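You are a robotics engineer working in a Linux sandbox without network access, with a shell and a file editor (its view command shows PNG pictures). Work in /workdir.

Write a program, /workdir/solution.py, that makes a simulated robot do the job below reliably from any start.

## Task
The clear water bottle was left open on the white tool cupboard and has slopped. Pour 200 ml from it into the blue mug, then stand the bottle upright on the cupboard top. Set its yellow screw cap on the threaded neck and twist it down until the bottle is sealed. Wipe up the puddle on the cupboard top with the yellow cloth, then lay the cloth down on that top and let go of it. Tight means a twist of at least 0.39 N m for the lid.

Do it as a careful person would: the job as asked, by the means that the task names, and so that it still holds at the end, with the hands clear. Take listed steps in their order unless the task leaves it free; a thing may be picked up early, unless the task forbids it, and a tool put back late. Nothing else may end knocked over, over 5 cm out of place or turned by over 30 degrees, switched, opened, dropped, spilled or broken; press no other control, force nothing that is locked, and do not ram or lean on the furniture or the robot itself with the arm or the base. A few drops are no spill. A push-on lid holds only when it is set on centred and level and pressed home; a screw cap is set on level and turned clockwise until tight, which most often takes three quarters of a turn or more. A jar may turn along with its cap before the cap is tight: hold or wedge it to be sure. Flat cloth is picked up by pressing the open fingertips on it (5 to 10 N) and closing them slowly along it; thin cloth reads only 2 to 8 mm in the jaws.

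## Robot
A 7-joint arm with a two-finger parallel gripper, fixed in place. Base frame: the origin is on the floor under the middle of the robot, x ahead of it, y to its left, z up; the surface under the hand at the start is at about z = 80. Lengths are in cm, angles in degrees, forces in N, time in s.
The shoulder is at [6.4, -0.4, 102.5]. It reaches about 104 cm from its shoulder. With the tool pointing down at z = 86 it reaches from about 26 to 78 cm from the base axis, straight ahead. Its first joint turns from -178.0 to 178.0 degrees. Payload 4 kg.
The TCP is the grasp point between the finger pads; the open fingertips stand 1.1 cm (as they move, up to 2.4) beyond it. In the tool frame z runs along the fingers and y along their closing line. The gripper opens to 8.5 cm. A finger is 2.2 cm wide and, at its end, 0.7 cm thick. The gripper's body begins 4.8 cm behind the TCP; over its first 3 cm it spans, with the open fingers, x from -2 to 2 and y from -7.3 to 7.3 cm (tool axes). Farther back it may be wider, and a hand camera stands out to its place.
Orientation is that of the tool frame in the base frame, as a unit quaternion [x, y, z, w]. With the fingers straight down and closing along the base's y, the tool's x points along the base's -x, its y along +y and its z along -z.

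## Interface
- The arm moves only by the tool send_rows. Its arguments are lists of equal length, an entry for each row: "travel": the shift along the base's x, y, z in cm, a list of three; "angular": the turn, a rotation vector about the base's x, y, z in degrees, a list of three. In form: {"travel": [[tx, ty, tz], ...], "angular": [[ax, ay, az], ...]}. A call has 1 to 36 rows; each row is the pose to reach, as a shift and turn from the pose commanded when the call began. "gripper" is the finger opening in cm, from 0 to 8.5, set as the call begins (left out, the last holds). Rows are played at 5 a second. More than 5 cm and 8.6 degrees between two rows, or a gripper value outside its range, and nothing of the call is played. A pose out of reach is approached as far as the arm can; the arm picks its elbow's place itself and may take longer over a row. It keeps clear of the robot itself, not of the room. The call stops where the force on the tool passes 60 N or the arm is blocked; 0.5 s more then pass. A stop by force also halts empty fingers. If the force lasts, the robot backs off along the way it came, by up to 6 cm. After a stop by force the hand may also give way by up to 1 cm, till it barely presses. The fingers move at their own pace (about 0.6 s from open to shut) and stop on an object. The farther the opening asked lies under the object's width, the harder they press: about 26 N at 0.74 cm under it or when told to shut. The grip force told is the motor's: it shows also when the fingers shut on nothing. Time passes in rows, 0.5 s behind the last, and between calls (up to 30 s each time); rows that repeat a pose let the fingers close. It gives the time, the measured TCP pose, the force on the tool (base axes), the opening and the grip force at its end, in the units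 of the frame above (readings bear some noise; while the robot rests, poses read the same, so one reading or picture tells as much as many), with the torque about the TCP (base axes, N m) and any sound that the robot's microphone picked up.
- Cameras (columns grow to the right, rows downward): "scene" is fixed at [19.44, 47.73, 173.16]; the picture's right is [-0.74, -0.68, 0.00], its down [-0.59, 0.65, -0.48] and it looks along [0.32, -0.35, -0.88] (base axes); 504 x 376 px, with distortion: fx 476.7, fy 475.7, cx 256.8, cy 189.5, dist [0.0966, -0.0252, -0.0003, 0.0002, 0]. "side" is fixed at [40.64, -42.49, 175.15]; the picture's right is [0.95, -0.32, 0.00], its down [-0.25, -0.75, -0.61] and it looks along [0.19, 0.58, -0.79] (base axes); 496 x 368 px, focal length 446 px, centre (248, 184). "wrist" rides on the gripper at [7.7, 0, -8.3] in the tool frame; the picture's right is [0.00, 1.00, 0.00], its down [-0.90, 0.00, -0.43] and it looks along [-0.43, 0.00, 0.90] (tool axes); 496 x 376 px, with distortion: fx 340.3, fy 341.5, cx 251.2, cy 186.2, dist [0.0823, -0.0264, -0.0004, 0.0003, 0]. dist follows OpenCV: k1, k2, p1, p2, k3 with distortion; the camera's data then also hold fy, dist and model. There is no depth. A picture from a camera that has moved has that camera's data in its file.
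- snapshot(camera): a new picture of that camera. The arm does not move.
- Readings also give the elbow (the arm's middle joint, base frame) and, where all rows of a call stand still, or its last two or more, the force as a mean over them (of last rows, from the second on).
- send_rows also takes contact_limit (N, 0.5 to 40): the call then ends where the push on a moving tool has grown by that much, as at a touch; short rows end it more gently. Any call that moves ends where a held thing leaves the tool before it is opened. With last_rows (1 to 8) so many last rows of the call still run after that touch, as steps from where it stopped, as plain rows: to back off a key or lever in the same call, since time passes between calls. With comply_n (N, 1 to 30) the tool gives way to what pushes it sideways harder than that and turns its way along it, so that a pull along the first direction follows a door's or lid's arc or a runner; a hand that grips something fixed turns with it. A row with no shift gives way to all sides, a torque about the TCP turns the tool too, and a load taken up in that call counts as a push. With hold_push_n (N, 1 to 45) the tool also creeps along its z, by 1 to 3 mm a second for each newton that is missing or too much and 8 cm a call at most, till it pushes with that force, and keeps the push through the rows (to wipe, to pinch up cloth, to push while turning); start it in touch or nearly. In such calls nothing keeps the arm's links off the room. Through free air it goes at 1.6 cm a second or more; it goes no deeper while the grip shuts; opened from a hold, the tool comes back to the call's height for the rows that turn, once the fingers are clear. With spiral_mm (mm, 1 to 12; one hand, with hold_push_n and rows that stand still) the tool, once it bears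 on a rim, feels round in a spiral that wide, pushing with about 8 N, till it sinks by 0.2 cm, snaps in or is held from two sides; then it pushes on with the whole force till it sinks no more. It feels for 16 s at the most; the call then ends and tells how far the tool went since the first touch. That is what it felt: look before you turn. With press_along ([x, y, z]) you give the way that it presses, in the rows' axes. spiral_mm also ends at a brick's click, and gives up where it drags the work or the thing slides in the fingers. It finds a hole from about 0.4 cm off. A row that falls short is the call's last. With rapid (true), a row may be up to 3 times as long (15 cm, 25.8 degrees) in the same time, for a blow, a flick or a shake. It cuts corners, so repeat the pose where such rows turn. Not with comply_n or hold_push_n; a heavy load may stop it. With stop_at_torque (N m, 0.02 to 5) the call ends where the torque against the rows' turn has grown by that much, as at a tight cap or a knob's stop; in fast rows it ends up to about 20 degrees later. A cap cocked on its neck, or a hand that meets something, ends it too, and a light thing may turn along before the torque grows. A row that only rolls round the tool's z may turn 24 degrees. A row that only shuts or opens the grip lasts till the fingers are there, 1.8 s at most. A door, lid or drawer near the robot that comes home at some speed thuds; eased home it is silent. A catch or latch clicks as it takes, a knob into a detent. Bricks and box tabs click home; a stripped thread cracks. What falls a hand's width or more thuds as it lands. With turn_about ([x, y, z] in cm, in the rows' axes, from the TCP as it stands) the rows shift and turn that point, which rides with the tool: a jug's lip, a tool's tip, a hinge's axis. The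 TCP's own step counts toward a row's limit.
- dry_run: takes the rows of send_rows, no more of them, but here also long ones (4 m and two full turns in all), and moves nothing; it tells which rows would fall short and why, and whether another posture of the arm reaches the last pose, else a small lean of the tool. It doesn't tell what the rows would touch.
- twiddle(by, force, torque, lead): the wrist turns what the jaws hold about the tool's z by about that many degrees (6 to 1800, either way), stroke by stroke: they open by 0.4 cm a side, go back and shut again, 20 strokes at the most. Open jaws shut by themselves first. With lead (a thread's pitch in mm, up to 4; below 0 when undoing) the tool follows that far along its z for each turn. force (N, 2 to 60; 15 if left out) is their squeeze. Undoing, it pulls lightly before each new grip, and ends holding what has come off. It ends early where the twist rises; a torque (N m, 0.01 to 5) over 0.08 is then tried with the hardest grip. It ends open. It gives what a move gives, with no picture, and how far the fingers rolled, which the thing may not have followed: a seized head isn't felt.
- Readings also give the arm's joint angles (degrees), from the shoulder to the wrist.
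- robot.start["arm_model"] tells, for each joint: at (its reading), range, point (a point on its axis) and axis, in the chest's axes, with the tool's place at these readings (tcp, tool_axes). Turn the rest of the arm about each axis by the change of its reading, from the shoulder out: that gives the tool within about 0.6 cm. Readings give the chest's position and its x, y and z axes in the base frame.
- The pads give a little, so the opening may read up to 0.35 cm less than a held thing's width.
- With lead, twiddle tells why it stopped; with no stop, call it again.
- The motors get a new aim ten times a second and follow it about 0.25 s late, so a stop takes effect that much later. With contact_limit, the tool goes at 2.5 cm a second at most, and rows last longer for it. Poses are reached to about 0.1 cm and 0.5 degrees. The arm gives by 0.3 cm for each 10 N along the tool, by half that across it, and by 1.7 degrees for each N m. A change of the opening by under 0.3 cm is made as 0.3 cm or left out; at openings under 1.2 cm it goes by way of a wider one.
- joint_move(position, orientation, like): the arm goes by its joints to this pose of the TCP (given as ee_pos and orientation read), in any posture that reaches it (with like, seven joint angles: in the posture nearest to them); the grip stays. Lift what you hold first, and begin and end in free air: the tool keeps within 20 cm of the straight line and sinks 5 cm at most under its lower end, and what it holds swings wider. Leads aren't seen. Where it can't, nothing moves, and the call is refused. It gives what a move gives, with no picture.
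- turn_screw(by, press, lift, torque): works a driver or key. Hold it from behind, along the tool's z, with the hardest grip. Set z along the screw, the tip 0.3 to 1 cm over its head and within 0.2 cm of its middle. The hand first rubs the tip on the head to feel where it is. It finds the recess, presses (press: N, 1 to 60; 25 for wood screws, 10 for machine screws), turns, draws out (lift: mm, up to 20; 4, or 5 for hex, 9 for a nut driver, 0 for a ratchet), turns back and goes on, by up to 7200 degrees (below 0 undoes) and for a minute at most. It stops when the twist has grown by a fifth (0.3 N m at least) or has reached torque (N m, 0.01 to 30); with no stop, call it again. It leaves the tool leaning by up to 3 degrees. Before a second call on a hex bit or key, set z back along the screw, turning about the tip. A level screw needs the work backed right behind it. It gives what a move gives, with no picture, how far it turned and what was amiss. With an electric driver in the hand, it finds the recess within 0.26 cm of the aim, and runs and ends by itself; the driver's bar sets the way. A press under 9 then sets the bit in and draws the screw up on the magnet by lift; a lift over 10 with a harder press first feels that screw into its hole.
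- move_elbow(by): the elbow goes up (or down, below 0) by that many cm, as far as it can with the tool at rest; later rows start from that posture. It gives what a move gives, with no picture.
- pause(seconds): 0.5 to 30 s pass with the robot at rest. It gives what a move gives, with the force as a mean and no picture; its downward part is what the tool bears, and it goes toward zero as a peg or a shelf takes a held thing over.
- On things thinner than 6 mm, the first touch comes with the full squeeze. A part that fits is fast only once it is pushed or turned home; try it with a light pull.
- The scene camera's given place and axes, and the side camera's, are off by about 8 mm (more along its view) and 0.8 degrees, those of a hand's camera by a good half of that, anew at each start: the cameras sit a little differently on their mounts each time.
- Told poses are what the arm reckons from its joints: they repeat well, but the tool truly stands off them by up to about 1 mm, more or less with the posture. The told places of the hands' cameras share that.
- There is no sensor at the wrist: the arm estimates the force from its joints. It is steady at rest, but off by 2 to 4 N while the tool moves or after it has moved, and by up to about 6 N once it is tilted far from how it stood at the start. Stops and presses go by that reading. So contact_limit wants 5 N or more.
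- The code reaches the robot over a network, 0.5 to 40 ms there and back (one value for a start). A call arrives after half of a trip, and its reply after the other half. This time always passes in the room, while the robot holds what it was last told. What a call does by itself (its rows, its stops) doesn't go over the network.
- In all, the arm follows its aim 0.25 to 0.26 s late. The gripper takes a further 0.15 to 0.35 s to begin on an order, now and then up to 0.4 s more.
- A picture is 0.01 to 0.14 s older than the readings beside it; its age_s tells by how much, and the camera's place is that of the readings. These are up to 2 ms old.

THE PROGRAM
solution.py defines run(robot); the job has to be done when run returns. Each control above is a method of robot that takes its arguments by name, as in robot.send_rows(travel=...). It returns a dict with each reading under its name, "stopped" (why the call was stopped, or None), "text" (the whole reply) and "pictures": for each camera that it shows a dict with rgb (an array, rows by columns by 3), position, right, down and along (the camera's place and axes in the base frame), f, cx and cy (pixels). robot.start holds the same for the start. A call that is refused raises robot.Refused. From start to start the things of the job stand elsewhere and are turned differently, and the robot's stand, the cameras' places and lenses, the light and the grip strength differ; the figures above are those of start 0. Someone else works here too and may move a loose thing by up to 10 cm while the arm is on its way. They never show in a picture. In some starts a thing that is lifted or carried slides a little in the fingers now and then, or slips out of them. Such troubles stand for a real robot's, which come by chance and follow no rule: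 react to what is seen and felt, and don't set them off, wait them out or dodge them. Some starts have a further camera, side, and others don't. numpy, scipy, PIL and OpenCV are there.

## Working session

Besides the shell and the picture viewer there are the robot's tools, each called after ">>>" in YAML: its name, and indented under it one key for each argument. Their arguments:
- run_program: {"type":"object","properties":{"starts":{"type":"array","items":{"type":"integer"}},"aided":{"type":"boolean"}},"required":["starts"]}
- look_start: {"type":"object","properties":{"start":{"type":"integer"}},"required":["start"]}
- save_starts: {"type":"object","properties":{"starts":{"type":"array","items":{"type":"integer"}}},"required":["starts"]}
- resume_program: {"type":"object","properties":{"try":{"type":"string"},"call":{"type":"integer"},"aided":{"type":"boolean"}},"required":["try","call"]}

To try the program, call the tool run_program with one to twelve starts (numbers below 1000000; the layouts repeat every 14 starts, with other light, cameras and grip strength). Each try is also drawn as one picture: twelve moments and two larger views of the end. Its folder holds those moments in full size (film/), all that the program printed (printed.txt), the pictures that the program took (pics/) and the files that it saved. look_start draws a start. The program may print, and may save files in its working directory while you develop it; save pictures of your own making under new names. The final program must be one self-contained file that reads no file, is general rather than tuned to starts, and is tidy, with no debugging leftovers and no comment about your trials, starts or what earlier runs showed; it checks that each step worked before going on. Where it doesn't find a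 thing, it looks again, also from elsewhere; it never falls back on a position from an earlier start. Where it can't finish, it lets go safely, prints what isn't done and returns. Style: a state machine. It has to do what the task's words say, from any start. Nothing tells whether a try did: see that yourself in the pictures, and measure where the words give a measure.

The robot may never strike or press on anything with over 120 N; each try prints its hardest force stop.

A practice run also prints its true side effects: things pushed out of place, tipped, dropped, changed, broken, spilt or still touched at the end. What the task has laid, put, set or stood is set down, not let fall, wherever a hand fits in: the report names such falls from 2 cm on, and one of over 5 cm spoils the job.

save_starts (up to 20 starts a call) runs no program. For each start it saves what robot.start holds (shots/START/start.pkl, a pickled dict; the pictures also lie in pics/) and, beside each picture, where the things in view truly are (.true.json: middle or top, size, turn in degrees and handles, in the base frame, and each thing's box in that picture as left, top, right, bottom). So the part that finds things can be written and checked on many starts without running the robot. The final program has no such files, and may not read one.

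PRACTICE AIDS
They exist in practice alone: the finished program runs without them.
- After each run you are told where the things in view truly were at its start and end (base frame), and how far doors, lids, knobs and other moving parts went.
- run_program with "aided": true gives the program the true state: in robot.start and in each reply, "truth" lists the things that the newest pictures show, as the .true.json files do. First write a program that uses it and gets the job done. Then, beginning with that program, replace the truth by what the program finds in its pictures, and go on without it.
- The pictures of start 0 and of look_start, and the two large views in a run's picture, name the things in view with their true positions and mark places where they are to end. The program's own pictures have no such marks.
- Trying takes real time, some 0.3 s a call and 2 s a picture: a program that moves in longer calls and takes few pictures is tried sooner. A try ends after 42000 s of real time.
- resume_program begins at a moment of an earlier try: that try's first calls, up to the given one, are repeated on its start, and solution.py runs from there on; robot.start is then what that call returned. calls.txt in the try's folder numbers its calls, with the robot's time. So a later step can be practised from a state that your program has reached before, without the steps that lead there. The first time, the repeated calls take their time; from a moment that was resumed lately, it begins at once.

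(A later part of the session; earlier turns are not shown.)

```bash
cd /workdir; cat src/p2_vision.py src/p3_eyes.py
```

```text
from p1_core import *


# -------------------------------------------------------------------- seeing

class View:
    """A picture with its camera (x right, y down, z along) and its colours."""

    def __init__(self, picture):
        axes = np.column_stack([picture["right"], picture["down"], picture["along"]])
        self.told = Pose(np.array(picture["position"], float), Rotation.from_matrix(axes).as_matrix())
        self.camera = self.told
        self.lens = np.array([[picture["f"], 0, picture["cx"]],
                              [0, picture.get("fy", picture["f"]), picture["cy"]], [0, 0, 1]], float)
        self.distortion = np.array(picture.get("dist", np.zeros(5)), float)
        rgb = np.asarray(picture["rgb"], np.float32) + 4
        grey = rgb[(rgb.min(2) > 0.7 * rgb.max(2)) & (rgb.min(2) > 60) & (rgb.max(2) < 254)]
        cast = np.median(grey / grey.mean(1, keepdims=True), axis=0) if len(grey) > 500 else np.ones(3)
        self.rgb = rgb / cast.astype(np.float32)
        red, green, blue = self.rgb.transpose(2, 0, 1)
        brightest = np.maximum(self.rgb.max(2), 45)
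        self.yellow = np.clip(((np.minimum(red, green) - blue) / brightest - 0.2) / 0.25, 0, 1)
        self.blue = np.clip(((blue - np.maximum(red, 0.7 * green)) / brightest - 0.25) / 0.25, 0, 1)
        self.light = np.log(self.rgb.mean(2))
        self.tint = np.log((green + blue) / (2 * red))  # water is a little blue-green
        self.clear = np.ones(red.shape, np.float32)  # 0 where the hand is in the way
        self.found = {}  # name -> place of each thing that shows

    def project(self, points):
        """Pixels of points in the base frame; far outside for what is beside or behind the camera."""
        x, y, z = np.moveaxis(self.camera.to_local(points), -1, 0)
        outside = np.hypot(x, y) > 1.3 * z
        x, y = x / np.maximum(z, 1e-6), y / np.maximum(z, 1e-6)
        k1, k2, p1, p2, k3 = self.distortion
        r2 = np.minimum(x * x + y * y, 2.0)
        gain = 1 + r2 * (k1 + r2 * (k2 + r2 * k3))
        column = x * gain + 2 * p1 * x * y + p2 * (r2 + 2 * x * x)
        row = y * gain + 2 * p2 * x * y + p1 * (r2 + 2 * y * y)
        pixels = np.stack([column, row], -1) * np.diag(self.lens)[:2] + self.lens[:2, 2]
        return np.where(outside[..., None], np.clip(pixels * 3, -3000, 3000) - (z <= 0)[..., None] * 9000, pixels)

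    def slopes(self, pixels):
        """Rays through pixels in the camera's axes, each with z = 1."""
        flat = cv2.undistortPoints(np.array(pixels, float).reshape(-1, 1, 2), self.lens, self.distortion)[:, 0]
        return np.column_stack([flat, np.ones(len(flat))])

    def on_level(self, pixels, height):
        """Where the rays through pixels meet a level above the cupboard top."""
        rays = self.slopes(pixels) @ self.camera.R.T
        return self.camera.p + rays * ((TOP + height - self.camera.p[2]) / rays[:, 2:])

    def sample(self, image, points):
        """An image's values at a table of points, NaN where they do not show."""
        pixels = self.project(points).astype(np.float32)
        return cv2.remap(np.where(self.clear > 0, image, np.float32(np.nan)), pixels[..., 0], pixels[..., 1],
                         cv2.INTER_LINEAR, borderValue=np.nan)

    def paint(self, points):
        """Mask of the convex body with these corners."""
        mask = np.zeros(self.clear.shape, np.uint8)
        hull = cv2.convexHull(np.round(self.project(points) * 16).astype(np.int32))
        return cv2.fillConvexPoly(mask, hull, 255, cv2.LINE_AA, 4).astype(np.float32) / 255

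    def hide_fingers(self, tool, opening):
        half, tip = opening / 2, fingertip(opening)
        for side in (-1, 1):
            corners = [(x * wide, side * (half + y), z) for x in (-1, 1)
                       for wide, z, out in ((1.5, tip + 0.3, 1.2), (1.7, -1.5, 2.4), (2.2, -3.0, 2.8))
                       for y in (-0.35, out)]
            self.clear[self.paint(tool.to_base(corners)) > 0] = 0


# Round things: colour, radius, heights of the coloured part's foot and top, radius of the
# opening on top, and the least fit at which the thing counts as seen.
Shape = namedtuple("Shape", "colour radius low high mouth least")
SHAPES = dict(
    cap=Shape("yellow", CAP_RADIUS - 0.03, 0.0, CAP_HEIGHT - 0.05, 0.0, 0.45),
    bottle=Shape("yellow", RING_RADIUS, RING_HEIGHT, RING_HEIGHT + 0.45, 1.3, 0.15),
    mug=Shape("blue", MUG_RADIUS, 0.2, MUG_HEIGHT, 3.6, 0.3),
    tape=Shape("blue", TAPE_RADIUS, 0.0, TAPE_HEIGHT, 4.1, 0.3))
CAPPED = Shape("yellow", CAP_RADIUS - 0.03, RING_HEIGHT, CAP_SEAT + CAP_HEIGHT - 0.05, 0.0, 0.45)


def match_shape(view, shape, foot):
    """Slides a round thing's outline over its colour; gives how well it fits and where its foot is."""
    middle = (shape.low + shape.high) / 2
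    colour = getattr(view, shape.colour) * view.clear
    for reach in (0.8, 0.25, 0.1):
        anchor = view.project(at_height(foot, middle))
        size = view.lens[0, 0] * shape.radius / np.linalg.norm(at_height(foot, middle) - view.camera.p)
        ends = cylinder(foot, shape.radius, shape.high, shape.low)
        body = view.paint(ends)
        if not 3 < size < 150 or body.sum() < 20:
            return 0.0, foot
        coloured = body * (1 - view.paint(circle(at_height(foot, shape.high), shape.mouth)) * (shape.mouth > 0))
        width = 2 * int(max(2, size / 4)) + 1
        around = cv2.dilate(body, cv2.getStructuringElement(cv2.MORPH_ELLIPSE, (width, width))) - coloured
        x, y, w, h = cv2.boundingRect(np.uint8(coloured + around > 0))
        pad = int(max(3, reach * size))
        window = np.pad(colour, pad)[y:y + h + 2 * pad, x:x + w + 2 * pad]
        fits = cv2.matchTemplate(cv2.GaussianBlur(window, (0, 0), 1.2),
                                 (coloured - around)[y:y + h, x:x + w], cv2.TM_CCORR)
        foot = at_height(view.on_level(anchor + peak(fits) - pad, middle)[0], 0)
    pixels = view.project(ends)
    whole = (pixels > 1).all() and (pixels < np.array(colour.shape[::-1]) - 2).all()
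    if not whole or (coloured * view.clear).sum() < 0.93 * coloured.sum():
        return 0.0, foot
    return (colour * coloured).sum() / coloured.sum() - 1.5 * (colour * around).sum() / around.sum(), foot


def peak(scores):
    """Column and row of the highest score, to a fraction of a cell."""
    row, column = np.array(np.unravel_index(scores[1:-1, 1:-1].argmax(), np.subtract(scores.shape, 2))) + 1
    lines = scores[row, column - 1:column + 2], scores[row - 1:row + 2, column]
    return np.array([column, row]) + [np.clip((c - a) / max(4 * b - 2 * a - 2 * c, 1e-6), -1, 1) for a, b, c in lines]


def refine(scores, guess, steps, reach=4):
    """The best of ever finer grids round a guess, and its score."""
    grid = np.array(list(product(range(-reach, reach + 1), repeat=len(guess))), float)
    for step in steps:
        guesses = guess + grid * step
        found = scores(guesses)
        guess = guesses[found.argmax()]
    return guess, found.max()


def blobs(mask, least):
    """Outlines of a mask's patches of at least so many pixels, the largest first."""
    outlines, _ = cv2.findContours(np.uint8(mask), cv2.RETR_EXTERNAL, cv2.CHAIN_APPROX_NONE)
    sized = [(cv2.contourArea(cv2.convexHull(outline)), outline[:, 0]) for outline in outlines]
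    return [outline for area, outline in sorted(sized, key=lambda pair: -pair[0]) if area >= least]


def furniture_marks(gap):
    """Pairs of points on the furniture, so far apart, of which the first looks darker than the second."""
    left, right, front, high = CABINET_LEFT, CABINET_RIGHT, CABINET_FRONT, CABINET_HEIGHT
    pairs = []

    def add(start, end, count, dark, bright):
        pairs.extend((point + dark, point + bright) for point in np.linspace(start, end, count))

    half = gap / 2
    for side in (-1, 1):
        add((side * HALF_WIDTH, -17, 0), (side * HALF_WIDTH, 10, 0), 7, (side * half, 0, 0), (-side * half, 0, 0))
    add((-37, HALF_DEPTH, 0), (left - 2, HALF_DEPTH, 0), 16, (0, min(half, 1), 0), (0, -half, 0))
    drawers = (right - left - 1.3) / 4, (high - 0.5) / 3
    if gap > 1.5:
        add((-37, -HALF_DEPTH - 2, 0), (37, -HALF_DEPTH - 2, 0), 16, (0, -half, 0), (0, half, 0))
        add((left + 2, front, 0), (right - 2, front, 0), 12, (0, 0, 3.5), (0, -gap, 0))
        add((left + 2, front, high), (right - 2, front, high), 12, (0, 0, -4.5), (0, gap, 0))
        for u, out in ((left, -1), (right, 1)):
            add((u, front, 4), (u, front, high - 5), 8, (-3 * out, 0, 0), (half * out, 0, 0))
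        for column, row in product(range(4), range(3)):
            u, h = left + 0.65 + (column + 0.5) * drawers[0], row * drawers[1]
            add((u, front, h), (u, front, h), 1, (0, -0.8, 5.3), (0, 0, 7.6))
        return np.array(pairs)
    for side in (-1, 1):
        add((-37, -HALF_DEPTH - 0.15, 0), (37, -HALF_DEPTH - 0.15, 0), 24, (0, 0, 0), (0, side * gap, 0))
        for column, row in product(range(5), range(3)):
            u, h = left + 0.65 + column * drawers[0], row * drawers[1]
            if 0 <= column + side / 2 <= 4:
                add((u, front, h + 1.8), (u, front, h + 4.2), 2, (side * gap, 0, 0), (0, 0, 0))
        for column, row in product(range(4), range(4)):
            u, h = left + 0.65 + (column + 0.5) * drawers[0], 0.25 + row * drawers[1]
            if 0 <= row + side / 2 <= 3:
                add((u - 3.6, front, h), (u + 3.6, front, h), 2, (0, 0, side * gap), (0, 0, 0))
    return np.array(pairs)


def frame_at(place):
    """The cupboard's frame for a place given as (x, y, heading)."""
    return Pose(at_height(place, 0), rotation(UP, place[2]))


def furniture_scores(views, marks, blur, places):
    """How well the furniture's marks show for each of its places (x, y, heading)."""
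    total = np.zeros(len(places))
    for view in views:
        light = cv2.GaussianBlur(view.light, (0, 0), blur)
        for index in np.array_split(np.arange(len(places)), len(places) // 1500 + 1):
            points = marks.reshape(-1, 3) @ rotation(UP, places[index, 2]).transpose(0, 2, 1)
            points += np.column_stack([places[index, :2], np.full(len(index), TOP)])[:, None]
            seen = view.sample(light, points)
            total[index] += np.nansum(np.tanh((seen[:, 1::2] - seen[:, ::2]) / 0.25), axis=1)
    return total / len(marks)


def refine_furniture(views, place, stages):
    """Narrows the furniture's place down in stages of (gap of the marks, step, blur); gives it with its score."""
    for gap, step, blur in stages:
        scores = partial(furniture_scores, views, furniture_marks(gap), blur)
        place, score = refine(scores, place, [step * np.array([1, 1, 1.6])], 3)
    return place, score


def search_furniture(views, cloth):
    """The furniture's place, given a point on its top and that its front faces the robot."""
    u, v, heading = np.array(list(product(np.arange(-34, 35, 2.0), np.arange(-14, 15, 2.0), range(0, 360, 4)))).T
    turns = rotation(UP, heading)
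    middles = cloth - u[:, None] * turns[:, :, 0] - v[:, None] * turns[:, :, 1]
    facing = (middles[:, :2] * turns[:, :2, 1]).sum(1) > HALF_DEPTH + 10
    places = np.column_stack([middles[:, :2], heading])[facing]
    scores = furniture_scores(views, furniture_marks(4.0), 3.0, places)
    refined = [refine_furniture(views, places[i], [(2.0, 0.6, 1.5)]) for i in np.argsort(-scores)[:12]]
    return max(refined, key=itemgetter(1))[0]


def round_edge(view, image, contrast, radius, middles, mask=None):
    """How clearly an image falls off outwards across a level circle, for each middle that it may have."""
    inner, outer = (middles[:, None] + circle(np.zeros(3), radius + beyond, 72) for beyond in (-0.09, 0.09))
    steps = np.tanh((view.sample(image, inner) - view.sample(image, outer)) / contrast)
    if mask is not None:
        steps *= view.sample(mask, outer)
    return np.nansum(steps, axis=1) / steps.shape[1]


def water_in_mug(view):
    """What the mug holds (ml), by the depth of the water's edge under the rim; None if no edge shows."""
    whiteness = cv2.GaussianBlur(np.log(view.rgb[..., 0] / view.rgb[..., 2]), (0, 0), 0.7)

    def rim_at(offsets):
        return at_height(view.found["mug"], MUG_HEIGHT) + offsets @ view.camera.R.T

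    offset, _ = refine(lambda offsets: round_edge(view, whiteness, 0.4, MUG_RADIUS - 0.1, rim_at(offsets)),
                       np.zeros(3), np.outer([1, 0.35, 0.12], [0.12, 0.12, 0.4]), 5)
    rim, depths = rim_at(offset), np.arange(0.6, MUG_HEIGHT - MUG_FLOOR, 0.02)
    scores = round_edge(view, cv2.GaussianBlur(view.tint, (0, 0), 1.2), 0.08, MUG_BORE, rim - np.outer(depths, UP),
                        view.paint(circle(rim, MUG_BORE + 0.1)))
    if scores.max() < 0.07:
        return None
    weights = np.maximum(scores - 0.7 * scores.max(), 0) * (np.abs(depths - depths[scores.argmax()]) < 0.4)
    return np.pi * MUG_BORE ** 2 * (MUG_HEIGHT - MUG_FLOOR - np.average(depths, weights=weights))


def wet_patches(view, room, cell=0.25):
    """Outlines of the patches on the top that are darker and bluer than the paint round them."""
    u, v = np.meshgrid(np.arange(1.5 - HALF_WIDTH, HALF_WIDTH - 1.5, cell),
                       np.arange(0.7 - HALF_DEPTH, HALF_DEPTH - 2, cell))
    points = room.frame.to_base(np.stack([u, v, 0 * u], -1))
    cabinet = list(product((CABINET_LEFT - 1, CABINET_RIGHT + 1), (CABINET_FRONT - 2, WALL), (0, CABINET_HEIGHT)))
    hidden = view.paint(room.frame.to_base(cabinet)) + cv2.dilate(view.yellow + view.blue, np.ones((7, 7)))
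    for _, foot, radius, height in room.cylinders():
        hidden += view.paint(cylinder(foot, radius + 0.6, height))
    bare = view.sample(hidden, points) < 0.1
    if bare.sum() * cell ** 2 < 100:
        return []
    wet = bare
    for image, least in ((-view.light, 0.04), (view.tint, 0.02)):
        values = view.sample(cv2.GaussianBlur(image, (0, 0), 1.5), points)
        values = np.where(bare, values - np.median(values[bare]), 0) / least
        paint = cv2.medianBlur(np.uint8(np.clip(128 + 10 * values, 0, 255)), int(9 / cell) * 2 + 1)
        wet = wet & (values - (paint - 128.0) / 10 > 1)
    wet = cv2.morphologyEx(np.uint8(wet), cv2.MORPH_OPEN, np.ones((4, 4)))
    return [points[outline[:, 1], outline[:, 0]] for outline in blobs(wet, 1.5 / cell ** 2)]
from p2_vision import *


class Eyes:
    """Takes pictures and keeps the room up to date. The sightings of things that
    stand still also tell how the hand camera really sits on its mount."""

    def __init__(self, robot, arm, room):
        self.robot, self.arm, self.room = robot, arm, room
        self.shapes = dict(SHAPES)
        self.fixed = {name: View(picture) for name, picture in robot.start["pictures"].items() if name != "wrist"}
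        self.known_blue = dict.fromkeys(self.fixed, False)
        self.learn_blue()
        self.error = np.zeros(6)  # shift and turn of the hand camera, in its own axes
        self.views = []
        self.tracks = []  # one for each stay of a thing at one place
        self.current = {}  # name -> its present track
        first = self._hand_view(robot.start["pictures"]["wrist"])
        self.mount = Pose(arm.pose.to_local(first.told.p), arm.pose.R.T @ first.told.R)

    def _hand_view(self, picture):
        view = View(picture)
        view.camera = self._corrected(view.told, self.error)
        view.hide_fingers(self.arm.pose, self.arm.width)
        self.views.append(view)
        return view

    @staticmethod
    def _corrected(told, error):
        return Pose(told.to_base(error[:3]), told.R @ Rotation.from_rotvec(error[3:], degrees=True).as_matrix())

    def pose_for(self, target, heading, pitch, distance, roll=0.0):
        """Tool pose from which the camera sees a target a little above the picture's middle."""
        along = direction(heading, pitch)
        x, y, z = pointing(heading, pitch + 6).T
        axes = rotation(along, roll) @ np.column_stack([y, -x, z]) @ self.mount.R.T
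        return Pose(target - distance * along - axes @ self.mount.p, axes)

    def snap(self):
        return self._hand_view(self.robot.snapshot(camera="wrist")["pictures"]["wrist"])

    def look(self, skip=()):
        """Takes a picture with the hand camera and notes the things in it."""
        view = self.snap()
        self.note(view, skip)
        return view

    def note(self, view, skip=()):
        """Enters what a picture shows; a thing that is off its old line of sight has been moved."""
        for name, foot in self._round_things(view, skip).items():
            shape, track = self.shapes[name], self.current.get(name)
            anchor = at_height(foot, (shape.low + shape.high) / 2)
            ray = anchor - view.camera.p
            if not track or np.linalg.norm(np.cross(track["anchor"] - anchor, unit(ray))) > 0.4 + np.linalg.norm(ray) / 50:
                track = self.current[name] = dict(anchor=anchor, sightings=[])
                self.tracks.append(track)
            track["sightings"].append((view.told, unit(ray @ view.camera.R)))
            view.found[name] = foot
        self._adjust()
        if "mug" in view.found:
            self._note_handle(view)
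        self._note_cloth(view)
        self._note_puddle(view)

    def forget(self, name):
        """Drops what is known of a thing's place."""
        for table in (self.current, self.room.places, self.room.outlines):
            table.pop(name, None)

    def _round_things(self, view, skip):
        matches = []
        for colour in ("yellow", "blue"):
            for outline in blobs(getattr(view, colour) * view.clear > 0.4, 25)[:8]:
                centre = (outline.min(0) + outline.max(0)) / 2
                for name, shape in self.shapes.items():
                    if shape.colour != colour or name in skip:
                        continue
                    guess = view.on_level(centre, (shape.low + shape.high) / 2)[0]
                    depth = view.camera.to_local(guess)[2]
                    width = np.ptp(outline, axis=0).max() * depth / view.lens[0, 0] / (2 * shape.radius)
                    if 0.6 < width < 2.2 and self.room.on_top(guess, -4.0):
                        matches.append((*match_shape(view, shape, guess), name, centre))
        things, used = {}, []
        for fit, foot, name, centre in sorted(matches, key=lambda match: -match[0]):
            if fit > self.shapes[name].least and name not in things and not any(centre is other for other in used):
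                things[name] = foot
                used.append(centre)
        return things

    def _adjust(self):
        """Fits the camera's mounting error and the things' places to all sightings."""
        if not self.tracks:
            return
        index, told, rays = zip(*[(i, told, ray) for i, track in enumerate(self.tracks)
                                  for told, ray in track["sightings"]])
        eyes, axes = np.array([pose.p for pose in told]), np.array([pose.R for pose in told])
        anchors = np.array([track["anchor"] for track in self.tracks])

        def misses(guess):
            anchors[:, :2] = guess[6:].reshape(-1, 2)
            offsets = np.einsum("nij,ni->nj", axes, anchors[list(index)] - eyes) - guess[:3]
            offsets = offsets @ Rotation.from_rotvec(guess[3:6], degrees=True).as_matrix()
            noise = 0.04 + 0.0015 * offsets[:, 2:]
            return np.concatenate([(np.cross(offsets, rays) / noise).ravel(), guess[:3] / 0.4, guess[3:6] / 0.4])

        fit = least_squares(misses, np.concatenate([self.error, anchors[:, :2].ravel()]), loss="soft_l1", f_scale=2)
        self.error = fit.x[:6]
        for track, place in zip(self.tracks, fit.x[6:].reshape(-1, 2)):
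            track["anchor"][:2] = place
        for view in self.views:
            view.camera = self._corrected(view.told, self.error)
        self.room.places.update({name: at_height(track["anchor"], 0) for name, track in self.current.items()})

    def _note_handle(self, view):
        """Votes for the heading of the mug's handle: blue beside the mug's own outline."""
        foot = self.room.places["mug"]
        body = view.paint(cylinder(foot, MUG_RADIUS + 0.4, MUG_HEIGHT))
        headings = np.arange(0, 360, 10)
        bow = [(5.0, 8.0), (6.2, 7.6), (7.1, 6.4), (7.2, 5.0), (6.5, 3.6), (5.2, 2.7)]
        points = np.array([[at_height(foot + out * direction(heading), h) for out, h in bow] for heading in headings])
        votes = np.nansum(view.sample((view.blue - 0.5) * (1 - body), points), axis=1)
        track = self.current["mug"]
        track["votes"] = track.get("votes", 0) + votes + (np.roll(votes, 1) + np.roll(votes, -1)) / 2
        self.room.handle = headings[track["votes"].argmax()]

    def _note_cloth(self, view):
        """Takes the cloth's outline from a picture that shows all of it."""
        outlines = blobs(view.yellow * view.clear > 0.5, 1500)
        if outlines:
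            inner = cv2.erode(view.clear, np.ones((5, 5)), borderValue=0)
            outline = view.on_level(cv2.approxPolyDP(outlines[0], 1.5, True)[:, 0], 0.4)
            if (len(outline) > 2 and area_of(outline) > 50 and self.room.on_top(middle_of(outline))
                    and inner[outlines[0][:, 1], outlines[0][:, 0]].mean() > 0.93):
                self.room.outlines["cloth"] = outline
                view.found["cloth"] = middle_of(outline)

    def _note_puddle(self, view):
        """Keeps the largest wet patch seen, as a picture may show only a part of it."""
        patches = wet_patches(view, self.room)
        if patches:
            self.room.outlines["puddle"] = max(patches[0], self.room.outlines.get("puddle", patches[0]), key=area_of)
            view.found["puddle"] = middle_of(patches[0])

    def guess_cupboard(self):
        """Places the cupboard roughly, starting from the cloth on it; False if no picture shows the cloth."""
        views = [*self.fixed.values(), *self.views]
        outlines = [view.on_level(outline, 0.4) for view in views for outline in blobs(view.yellow > 0.5, 400)[:1]]
        outlines = [outline for outline in outlines if 100 < area_of(outline) < 900]
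        if not outlines:
            return False
        self.room.outlines["cloth"] = max(outlines, key=area_of)
        self.room.frame = frame_at(search_furniture(views, middle_of(self.room.outlines["cloth"])))
        return True

    def fit_cupboard(self):
        """Places the cupboard closely, from the hand camera's pictures; gives how well it fits."""
        stages = [(4.0, 1.0, 4.0), (2.0, 0.5, 2.5), (0.9, 0.3, 1.5), (0.7, 0.12, 1.0), (0.7, 0.04, 1.0)]
        place, fit = refine_furniture(self.views, np.array([*self.room.frame.p[:2], self.room.ahead - 90]), stages)
        self.room.frame = frame_at(place)
        return fit

    def renew_fixed(self):
        """Takes new pictures with the fixed cameras."""
        self.fixed = {name: View(self.robot.snapshot(camera=name)["pictures"][name]) for name in self.fixed}

    def learn_blue(self):
        """Notes where the fixed cameras' pictures show blue while the mug's place is known."""
        for name, view in self.fixed.items():
            self.known_blue[name] |= cv2.dilate(view.blue, np.ones((5, 5))) > 0.25

    def mug_has_moved(self):
        """Whether a fixed camera now shows blue near the mug where there was none before."""
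        self.renew_fixed()
        mug, shares = self.room.places["mug"], []
        for name, view in self.fixed.items():
            new = (view.blue > 0.6) * ~self.known_blue[name] * view.paint(cylinder(mug, 15.0, MUG_HEIGHT))
            shares.append(new.sum() / max(view.paint(cylinder(mug, MUG_RADIUS, MUG_HEIGHT)).sum(), 100))
        return max(shares, default=0.0) > 0.04

    def height_of_grip(self, axes):
        """How high on the bottle the fingers are, given its axes (x up, z away from the hand).

        The neck ring is just out of the picture until the bottle slides down; None if it does not show.
        """
        view, heights = self.snap(), np.arange(GRASP_HEIGHT - 1, RING_HEIGHT - 2, 0.05)

        def yellow(up, sideways):
            points = [[(RING_HEIGHT + up - height, y, -RING_RADIUS) for y in sideways] for height in heights]
            return np.nan_to_num(view.sample(view.yellow, Pose(self.arm.pose.p, axes).to_base(points))).mean(1)

        middle = np.linspace(-0.5, 0.5, 5)
        scores = yellow(0.08, middle) - yellow(-0.12, middle) - yellow(0.15, (-2.3, -2.1, 2.1, 2.3))
        return np.average(heights, weights=scores > 0.6) if scores.max() > 0.6 else None

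    def yellow_patch(self, points):
        """Takes a picture and gives the yellow that shows within a body's outline."""
        view = self.snap()
        return view.yellow * view.paint(points)


# ------------------------------------------------------------------- pouring

def bottle_volume(level, tilt=0.0):
    """Water (ml) under a level, taken from the middle of the foot, in a bottle tilted so far."""
    height, slice_ = np.linspace(BORE_HEIGHTS[0], BOTTLE_HEIGHT, 210, retstep=True)
    radius, tilt = np.interp(height, BORE_HEIGHTS, BORE_RADII), np.radians(max(tilt, 1.0))
    cut = np.clip((np.asarray(level)[..., None] - height * np.cos(tilt)) / np.sin(tilt) / radius, -1, 1)
    return (radius ** 2 * (np.pi - np.arccos(cut) + cut * np.sqrt(1 - cut * cut))).sum(-1) * slice_


class Flow:
    """Reckons how much has run out of the bottle.

    It follows many guesses of the first fill and of the true tilt through a model of
    the flow over the lip, and weighs them by how the bottle gets lighter. The force
    reading is steady only while the arm rests, so each rest has an offset of its own.
    """
    WEIR, FULL_FLOW = 28.6, 50.0  # ml a second: with the water 1 cm over the lip, and at most
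    LAG = 0.25  # seconds, of the arm behind its rows
    ROW = 0.2  # seconds
    ON, BACK = 4.0, 5.0  # degrees a row

    def __init__(self, fill, doubt):
        heads, tilts = np.linspace(0, 8, 161), np.arange(121)
        lips = BOTTLE_HEIGHT * np.cos(np.radians(tilts)) - LIP_RADIUS * np.sin(np.radians(tilts))
        rates = np.minimum(self.WEIR * heads ** 2.5, self.FULL_FLOW)
        # ml a second, by tilt and content
        self.table = np.array([np.interp(np.arange(500), bottle_volume(lip + heads, tilt), rates)
                               for tilt, lip in zip(tilts, lips)])
        self.safe_tilt = tilts[self.table[:, int(fill + 2.5 * doubt)] == 0].max() - 3.0  # nothing flows yet
        fills, self.skews = np.array(list(product(np.linspace(-3, 3, 61), np.linspace(-3, 3, 19)))).T
        self.misfit = fills ** 2 + self.skews ** 2
        self.first = np.maximum(fill + doubt * fills, 0)
        self.left = self.first.copy()
        self.time, self.tilt, self.rests = 0.0, 0.0, []

    def _mean(self, values):
        misfit = self.misfit + sum(np.var(rest, axis=0) * len(rest) / 1.5 ** 2 for rest in self.rests if rest)
        return np.average(values, weights=np.exp((misfit.min() - misfit) / 2))

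    @property
    def poured(self):
        return self._mean(self.first - self.left)

    @property
    def remaining(self):
        return self._mean(self.left)

    def _drain(self, left, seconds, tilt_at):
        """What is left after that time, with the tilt given for each moment of it."""
        count = int(seconds / 0.04) + 1
        for moment in (np.arange(count) + 0.5) * seconds / count:
            cells = np.broadcast_arrays(tilt_at(moment), left)
            left = left - seconds / count * map_coordinates(self.table, cells, order=1, mode="nearest")
        return left

    def turned(self, rows, tilt, time):
        """Notes a call that turned the bottle to this tilt over its last rows, and ended then."""
        end = time - self.time - 0.5 + self.LAG
        self.left = self._drain(self.left, time - self.time, lambda moment: self.skews + np.interp(
            moment, [end - rows * self.ROW, end], [self.tilt, tilt]))
        self.time, self.tilt = time, tilt
        self.rests.append([])

    def weighed(self, upward_force, time):
        """Notes the mean force over a short rest that ended then."""
        middle = self._drain(self.left, time - 0.5 - self.time, lambda _: self.tilt + self.skews)
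        self.rests[-1].append(upward_force / 0.00981 + middle)
        self.left, self.time = self._drain(middle, 0.5, lambda _: self.tilt + self.skews), time

    def outcomes(self, further, waits):
        """Totals poured if the bottle is turned on by these angles, kept there so long and turned back."""
        further, waits = np.broadcast_arrays(np.atleast_1d(further), waits)
        turning = np.ceil(further / self.ON) * self.ROW
        start, back = self.tilt + self._mean(self.skews), self.LAG + turning + waits

        def tilt_at(moment):
            return (start + further * np.clip((moment - self.LAG) / np.maximum(turning, 1e-6), 0, 1)
                    - np.maximum(moment - back, 0) * self.BACK / self.ROW)

        return self._mean(self.first) - self._drain(self.remaining, back.max() + 1.0, tilt_at)
```

```bash
cd /workdir; cat src/p4_job.py
```

```text
from p3_eyes import *


# ------------------------------------------------------------------ planning

CARRY_HEIGHT = 1.8  # of the bottle's foot
CAP_OPENING = 5.0
CLOTH_OPENING = 6.5
WEDGE_TILT = 40.0
WEDGE_TWIST = 36.0

Stroke = namedtuple("Stroke", "heading lean span")
Wedge = namedtuple("Wedge", "grip stood tilting away slide")


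def bottle_balls(tool, foot, heights=(3, 7, 11, 13, 17, 20.5)):
    """Balls round the upright bottle, in the frame of the tool that holds it."""
    return np.array([[*tool.to_local(foot + h * UP), np.interp(h, [13, 19], [BOTTLE_RADIUS, 1.6])] for h in heights])


def cap_grip(under, heading, lean, tip_height):
    """Tool pose with the pads on a cap, given the middle of the cap's underside."""
    axes = pointing(heading, 90 - lean)
    off_middle = 0.45 * np.sin(np.radians(lean)) * axes[:, 0]
    return Pose(under + tip_height * UP - fingertip(2 * CAP_RADIUS) * axes[:, 2] + off_middle, axes)


def sighting(neck, axes):
    """Tool pose from which the hand camera sees the bottle's neck past the cap in the fingers."""
    return Pose(neck - axes @ [2.2, 0, 8.8], axes)


def tips_at(point, height, heading, lean, opening=0.0):
    """Tool pose with the fingertips' lower edge that high over a point."""
    axes = pointing(heading, 90 - lean)
    return Pose(at_height(point, height + 1.1 * np.sin(np.radians(lean))) - fingertip(opening) * axes[:, 2], axes)


class Moves:
    """Chooses how each step is done, for the room as it is and the arm as it stands."""

    def __init__(self, arm, kinematics, room):
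        self.arm, self.kinematics, self.room = arm, kinematics, room
        self.planner = Planner(kinematics, room)
        self.rate = self.planner.rate
        self.grip_pitch, self.grip_height = 0.0, GRASP_HEIGHT  # of the hand on the bottle

    def view(self, camera_pose, target, distance, turn, pitch, roll):
        """A place to look at a point from, turned about so far left of straight at the wall."""
        def plan(more_turn, more_pitch, farther):
            heading, reach = self.room.ahead + turn + more_turn, distance + farther
            if not self.room.in_sight(target - reach * direction(heading, pitch + more_pitch), target):
                return None
            found = self.rate([camera_pose(target, heading, pitch + more_pitch, reach, roll)], 8.5,
                              penalty=abs(more_turn) / 90 + abs(more_pitch) / 30 + abs(farther) / 20)
            return found and found._replace(cost=found.cost + np.abs(found.joints - self.arm.joints).max() / 300)

        return best(plan(*option) for option in product(range(-60, 61, 15), (-16, -8, 0, 8, 16), (-6, 0, 6, 12)))

    # The bottle, held by its body

    def grasp(self):
        def plan(turn, pitch, opening):
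            grasp = Pose(at_height(self.room.places["bottle"], GRASP_HEIGHT), pointing(self.room.ahead + turn, pitch))
            return self.rate(dense([grasp.backed(9).moved(11 * UP), grasp.backed(5.5), grasp]), opening, ("bottle",),
                             penalty=abs(turn + 15) / 300 + (pitch - 10) / 40 + (8.5 - opening) / 2,
                             detail=(pitch, opening))

        return best(plan(*option) for option in product(range(-88, 73, 8), (10, 18, 26), (8.5, 7.5)))

    def bottle_pose(self, foot, heading):
        """Tool pose with the upright bottle in the hand."""
        return Pose(foot + self.grip_height * UP, pointing(heading, self.grip_pitch))

    def pour_pose(self, heading, side, tilt):
        """Tool pose with the bottle tilted to one side and its lip led over the mug."""
        towards = direction(heading + 90 * side)
        short = np.interp(tilt, [0, 55, 72], [11.5, 2.0, 0.8])
        height = np.interp(tilt, [0, 30, 60, 75, 82, 90, 100],
                           [BOTTLE_HEIGHT + CARRY_HEIGHT, 21.2, 15.7, 13.1, 12.1, 11.2, 10.6])
        for_camera = np.interp(tilt, [60, 85], [0, (self.grip_pitch - 10) / 14])  # it passes the mug's rim
        lip = at_height(self.room.places["mug"] - short * towards, height + for_camera)
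        upright = self.bottle_pose(lip - BOTTLE_HEIGHT * UP - LIP_RADIUS * towards, heading)
        return upright.turned(np.cross(UP, towards), tilt, lip)

    def _with_bottle(self, path, skip=(), **options):
        load = bottle_balls(self.arm.pose, self.arm.pose.p - self.grip_height * UP)
        return self.rate(path, self.arm.width, skip, load, (self.arm.bend,), **options)

    def _carry(self, goal):
        """The way for the upright bottle to a pose: direct, or round by the open part of the top."""
        here = self.arm.pose
        ways = [[]] + [[Pose(self.room.point(u, v, here.height), axes)] for axes in (goal.R, here.R)
                       for u, v in ((-20, 4), (-20, -3), (-30, -3), (-14, -10))]
        plans = []
        for way in ways:
            plans.append(self._with_bottle(dense([here, *way, goal]), penalty=0.2 * len(way), detail=[*way, goal]))
            if plans[0] and plans[0].cost < 0.4:
                break
        return best(plans)

    def pour(self):
        plans = []
        for turn, side in product(range(-80, 81, 10), (1, -1)):
            heading = self.room.ahead + turn
            tilting = [self.pour_pose(heading, side, tilt) for tilt in np.linspace(0, 98, 11)]
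            over_handle = max(0.0, -direction(heading + 90 * side) @ direction(self.room.handle)) ** 6
            hand = self.rate(tilting, self.arm.width, bends=(self.arm.bend,))
            tip = hand and self._with_bottle(tilting, ("mug",), penalty=hand.cost / 2 + 0.3 * over_handle + abs(turn + 20) / 300)
            way = tip and self._carry(tilting[0])
            plans.append(way and way._replace(cost=way.cost + tip.cost, detail=(way.detail, heading, side)))
        return best(plans)

    def bare_spots(self, radius, skip=()):
        """Points of the top that have a bare, dry patch of that radius round them, with its size."""
        spots = (self.room.point(u, v) for u, v in product(np.arange(-34, 20, 1.0), np.arange(-15, 16, 1.0)))
        return [(spot, free) for spot in spots if (free := self.room.free_radius(spot, skip)) > radius]

    def stand(self):
        """Where to stand the bottle: near the corner, in easy reach and with room to turn the hand."""
        room = self.room

        def drawback(spot, free):
            elbow_room = room.distance(at_height(spot, 25), ("top", *room.places))
            return (apart(spot, room.point(CABINET_LEFT - 12, WALL - 12)) / 30 + max(0, 4.5 - free) / 2
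                    + max(0, apart(spot, self.kinematics.shoulder) - 61) / 25 + max(0, 12 - elbow_room) / 5
                    + max(0, 15 - apart(spot, room.places["cap"])) / 4)

        chosen = None
        for cost, spot in sorted(((drawback(*each), each[0]) for each in self.bare_spots(3.3)), key=itemgetter(0))[::2]:
            if chosen and cost > chosen.cost - 0.25:
                break
            for heading in room.ahead + np.arange(-75, 61, 15):
                down = self.bottle_pose(spot, heading)
                leave = self.rate(dense([down, down.backed(6), down.backed(9).moved(11 * UP)]), 8.5,
                                  bends=(self.arm.bend,))
                way = leave and self._carry(down.moved(CARRY_HEIGHT * UP))
                turn = np.linalg.norm(turn_between(self.arm.pose.R, down.R))
                chosen = best([chosen, way and leave._replace(cost=cost + way.cost + leave.cost + turn / 400,
                                                              detail=way.detail)])
        return chosen

    # The cap

    def _hides(self, tool, point):
        """A penalty if the hand camera would see a yellow thing at that point against the cloth."""
        ray = point - tool.to_base([7.7, 0, -8.3])
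        behind = point + ray * (TOP - point[2]) / ray[2]
        outline = self.room.outlines["cloth"][:, :2].astype(np.float32)
        return np.clip(1 + cv2.pointPolygonTest(outline, (behind[0], behind[1]), True) / 4, 0, 1)

    def _stroke(self, lean):
        """The best stroke for running the cap down with the tool leaning so far."""
        under = at_height(self.room.places["bottle"], CAP_SEAT + 0.2)

        def plan(turn, span):
            stroke = Stroke(self.room.ahead + turn + span / 2, lean, span)
            grip = cap_grip(under, stroke.heading, lean, 0.25)
            hover = sighting(under - 0.8 * UP, grip.R)
            path = [hover, grip.moved(3 * UP), grip, *arc(grip, -UP, span, under, 15)]
            return self.rate(path, CAP_OPENING, ("bottle", "cap"), bends=(1,), detail=stroke,
                             penalty=(110 - span) / 150 + lean / 20 + self._hides(hover, under))

        return best(plan(*option) for option in product(range(-180, 180, 10), (110, 80, 55)))

    def pick_cap(self):
        """Picks the cap up so that the hand can also set it on and run it down."""
        plans = []
        for lean in (0, 10, 20, 30, 38):
            stroke = self._stroke(lean)
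            for turn in range(-180, 180, 20) if stroke else ():
                grip = cap_grip(self.room.places["cap"], stroke.detail.heading + turn, lean,
                                0.2 + 1.1 * np.sin(np.radians(lean)))
                high = grip.raised_to(stroke.path[0].height)
                path = dense([grip.moved(6.5 * UP), grip, high, stroke.path[0]])
                plans.append(self.rate(path, CAP_OPENING, ("cap",), bends=(1,), penalty=stroke.cost + abs(turn) / 900,
                                       detail=(grip, high, stroke.detail)))
            if best(plans) and best(plans).cost < (lean + 10) / 20:
                break
        return best(plans)

    def wedge(self):
        """Plans the grip on the cap and the way into the corner, with the twist at its end."""
        room, foot = self.room, self.room.places["bottle"]
        under = at_height(foot, CAP_SEAT)
        plans = []
        for skew, slide in product((0, -8, 8, -16, 16), (4, 7, 10, 13, 16)):
            inwards = room.ahead - 45 + skew
            away = -direction(inwards)
            pivot = room.point(CABINET_LEFT - 2.8, WALL - 2.2) + FOOT_RADIUS * np.cos(np.radians(WEDGE_TILT)) * away
            start = pivot + (slide - FOOT_RADIUS) * away
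            track = np.linspace(pivot + 2 * away, start, 6)
            if apart(start, foot) < 1.5 or min(room.free_radius(point, ("bottle",)) for point in track) < 3.2:
                continue
            for lean, turn in product((0, 10, 20, 30, 38), (0, -15, 15)):
                grip = cap_grip(under, inwards + WEDGE_TWIST / 2 + turn, lean, 0.1)
                stood = grip.moved(start - foot)
                tilting = arc(stood, np.cross(UP, away), WEDGE_TILT, start + FOOT_RADIUS * away, 2.5)
                wedged = tilting[-1].moved(-slide * away)
                axis = direction(inwards, 90 - WEDGE_TILT)
                path = (dense([sighting(under - 0.8 * UP, grip.R), grip.moved(3 * UP), grip, stood]) + tilting[3::4] + through([tilting[-1], wedged])
                        + arc(wedged, axis, WEDGE_TWIST, wedged.to_base(grip.to_local(under)), 12))
                plans.append(self.rate(path, 4.0, ("bottle",), bottle_balls(grip, foot, (6, 10, 13)),
                                       penalty=lean / 20 + abs(skew) / 20 + abs(turn) / 40 + apart(start, foot) / 30,
                                       detail=Wedge(grip, stood, tilting, away, slide)))
        return best(plans)

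    # The cloth

    def pinch(self):
        def plan(turn, lean):
            pinch = tips_at(self.room.place_of("cloth"), 0.5, self.room.ahead + turn, lean, CLOTH_OPENING)
            return self.rate(dense([pinch.moved(18 * UP), pinch]), CLOTH_OPENING, bends=(1,),
                             penalty=lean / 20 + abs(turn + 90) / 200)

        return best(plan(*option) for option in product(range(-150, 91, 15), (0, 10, 20)))

    def _lanes(self):
        """Ends of the strokes that cover the puddle, kept off the things beside it."""
        room = self.room
        local = room.frame.to_local(room.outlines["puddle"])
        low, high = local.min(0), local.max(0)
        ends = []
        for lane, v in enumerate(np.linspace(low[1] + 0.6, high[1] - 0.6, int((high[1] - low[1]) / 3) + 2)):
            points = [room.point(u, v) for u in np.arange(low[0] - 3.5, high[0] + 1.5, 0.5)]
            points = [point for point in points if room.free_radius(point, ("puddle", "cloth")) > 5.8]
            ends += [points[0], points[-1]][::(-1) ** lane] if points else []
        return ends

    def wipe(self):
        here, ends = self.arm.pose, self._lanes()

        def plan(turn, lean):
            poses = [tips_at(end, 1.7, self.room.ahead + turn, lean) for end in ends]
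            above = poses[0].moved(-12 * self.room.frame.R[:, 0]).raised_to(here.height)
            return self.rate(dense([here, above, *poses]), 0.7, bends=(self.arm.bend,),
                             penalty=lean / 30 + abs(turn + 90) / 200, detail=(above, poses))

        return best(plan(*option) for option in product(range(-150, 31, 15), (0, 10, 20, 30, 40))) if ends else None
```

>>> run_program:
  starts: [0,3]
  aided: true

```text
start 0: the program ran to its end; ended at 233 s after 146 calls; force stops 0; side effects: none; picture: runs/038_start0/film.png
truly, at the start (base frame, cm): water bottle middle [65.1, 31.9, 90.6], turned 70.0 degrees; mug middle [52.3, 46.0, 84.7], turned -53.0 degrees; tool cupboard top top [64.8, 11.0, 80.0], turned -45.0 degrees; microfibre cloth middle [42.5, 23.0, 80.3], its own corners [[58.9, 22.7, 80.5], [43.4, 38.9, 80.3], [27.0, 23.4, 80.4], [42.4, 7.2, 80.3]], 100% lying open
truly, at the end (base frame, cm): water bottle middle [59.3, 29.7, 90.6], turned -145.0 degrees; mug middle [52.3, 46.0, 84.7], turned -53.0 degrees; tool cupboard top top [64.8, 11.0, 80.0], turned -45.0 degrees; microfibre cloth middle [42.5, 23.0, 80.3], its own corners [[58.9, 22.7, 80.5], [43.4, 38.9, 80.3], [27.0, 23.4, 80.4], [42.4, 7.2, 80.3]], 100% lying open; lid middle [59.3, 29.7, 101.0], turned 15.0 degrees; top left parts cabinet drawer middle [72.5, 18.2, 103.4], slid to 0.0 (shut 0.0, open 12.5); middle left parts cabinet drawer middle [72.5, 18.2, 93.7], slid to 0.0 (shut 0.0, open 12.5); top second parts cabinet drawer middle [79.4, 11.3, 103.4], slid to 0.0 (shut 0.0, open 12.5)
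truly, parts that move: top left parts cabinet drawer slides from 0 (shut) to 125 (open) mm: 0 at the start, 0 to 0 on the way, 0 at the end; middle left parts cabinet drawer slides from 0 (shut) to 125 (open) mm: 0 at the start, 0 to 0 on the way, 0 at the end; top second parts cabinet drawer slides from 0 (shut) to 125 (open) mm: 0 at the start, 0 to 0 on the way, 0 at the end; middle second parts cabinet drawer slides from 0 (shut) to 125 (open) mm: 0 at the start, 0 to 0 on the way, 0 at the end; top third parts cabinet drawer slides from 0 (shut) to 125 (open) mm: 0 at the start, 0 to 0 on the way, 0 at the end; bottom left parts cabinet drawer slides from 0 (shut) to 125 (open) mm: 0 at the start, 0 to 0 on the way, 0 at the end; middle third parts cabinet drawer slides from 0 (shut) to 125 (open) mm: 0 at the start, 0 to 0 on the way, 0 at the end; bottom second parts cabinet drawer slides from 0 (shut) to 125 (open) mm: 0 at the start, 0 to 0 on the way, 0 at the end
Stopped: the step 'tighten_cap' keeps failing.
Not done: seal the bottle, wipe up the puddle, lay the cloth down.
survey / take_bottle / stand_bottle / check_mug / take_cap / set_cap / thread_cap / tighten_cap / tighten_cap / tighten_cap / tighten_cap / tighten_cap / tighten_cap / tighten_cap / tighten_cap

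start 3: the program ran to its end; ended at 341 s after 199 calls; force stops 0; side effects: none; picture: runs/038_start3/film.png
truly, at the start (base frame, cm): water bottle middle [60.6, 31.2, 90.6], turned -95.0 degrees; mug middle [47.4, 46.4, 84.7], turned -9.0 degrees; tool cupboard top top [61.2, 14.6, 80.0], turned -45.0 degrees; microfibre cloth middle [39.0, 26.5, 80.3], its own corners [[55.3, 26.3, 80.5], [39.9, 42.5, 80.3], [23.4, 26.9, 80.4], [38.9, 10.7, 80.3]], 100% lying open; top left parts cabinet drawer middle [69.0, 21.7, 103.4], slid to 0.0 (shut 0.0, open 12.5); top second parts cabinet drawer middle [75.9, 14.8, 103.4], slid to 0.0 (shut 0.0, open 12.5); lid middle [55.2, 14.1, 80.6], turned 135.0 degrees; nut middle [68.2, 19.2, 91.3], turned -110.0 degrees; middle left parts cabinet drawer middle [69.0, 21.7, 93.7], slid to 0.0 (shut 0.0, open 12.5)
truly, at the end (base frame, cm): water bottle middle [54.2, 32.4, 90.6], turned 64.0 degrees; mug middle [47.4, 46.4, 84.7], turned -9.0 degrees; tool cupboard top top [61.2, 14.6, 80.0], turned -45.0 degrees; microfibre cloth middle [39.0, 26.5, 80.3], its own corners [[55.3, 26.3, 80.5], [39.9, 42.5, 80.3], [23.4, 26.9, 80.4], [38.9, 10.7, 80.3]], 100% lying open; lid middle [54.2, 32.4, 101.0], turned 19.0 degrees; top left parts cabinet drawer middle [69.0, 21.7, 103.4], slid to 0.0 (shut 0.0, open 12.5); middle left parts cabinet drawer middle [69.0, 21.7, 93.7], slid to 0.0 (shut 0.0, open 12.5); top second parts cabinet drawer middle [75.9, 14.8, 103.4], slid to 0.0 (shut 0.0, open 12.5)
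truly, parts that move: top left parts cabinet drawer slides from 0 (shut) to 125 (open) mm: 0 at the start, 0 to 0 on the way, 0 at the end; top second parts cabinet drawer slides from 0 (shut) to 125 (open) mm: 0 at the start, 0 to 0 on the way, 0 at the end; middle left parts cabinet drawer slides from 0 (shut) to 125 (open) mm: 0 at the start, 0 to 0 on the way, 0 at the end; middle second parts cabinet drawer slides from 0 (shut) to 125 (open) mm: 0 at the start, 0 to 0 on the way, 0 at the end; top third parts cabinet drawer slides from 0 (shut) to 125 (open) mm: 0 at the start, 0 to 0 on the way, 0 at the end; bottom left parts cabinet drawer slides from 0 (shut) to 125 (open) mm: 0 at the start, 0 to 0 on the way, 0 at the end; middle third parts cabinet drawer slides from 0 (shut) to 125 (open) mm: 0 at the start, 0 to 0 on the way, 0 at the end; bottom second parts cabinet drawer slides from 0 (shut) to 125 (open) mm: 0 at the start, 0 to 0 on the way, 0 at the end
Stopped: the step 'tighten_cap' keeps failing.
Not done: seal the bottle, wipe up the puddle, lay the cloth down.
survey / take_bottle / release_bottle / take_bottle / release_bottle / take_bottle / release_bottle / take_bottle / stand_bottle / check_mug / take_cap / set_cap / set_cap / thread_cap / tighten_cap / tighten_cap / tighten_cap / tighten_cap / tighten_cap / tighten_cap / tighten_cap / tighten_cap
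```

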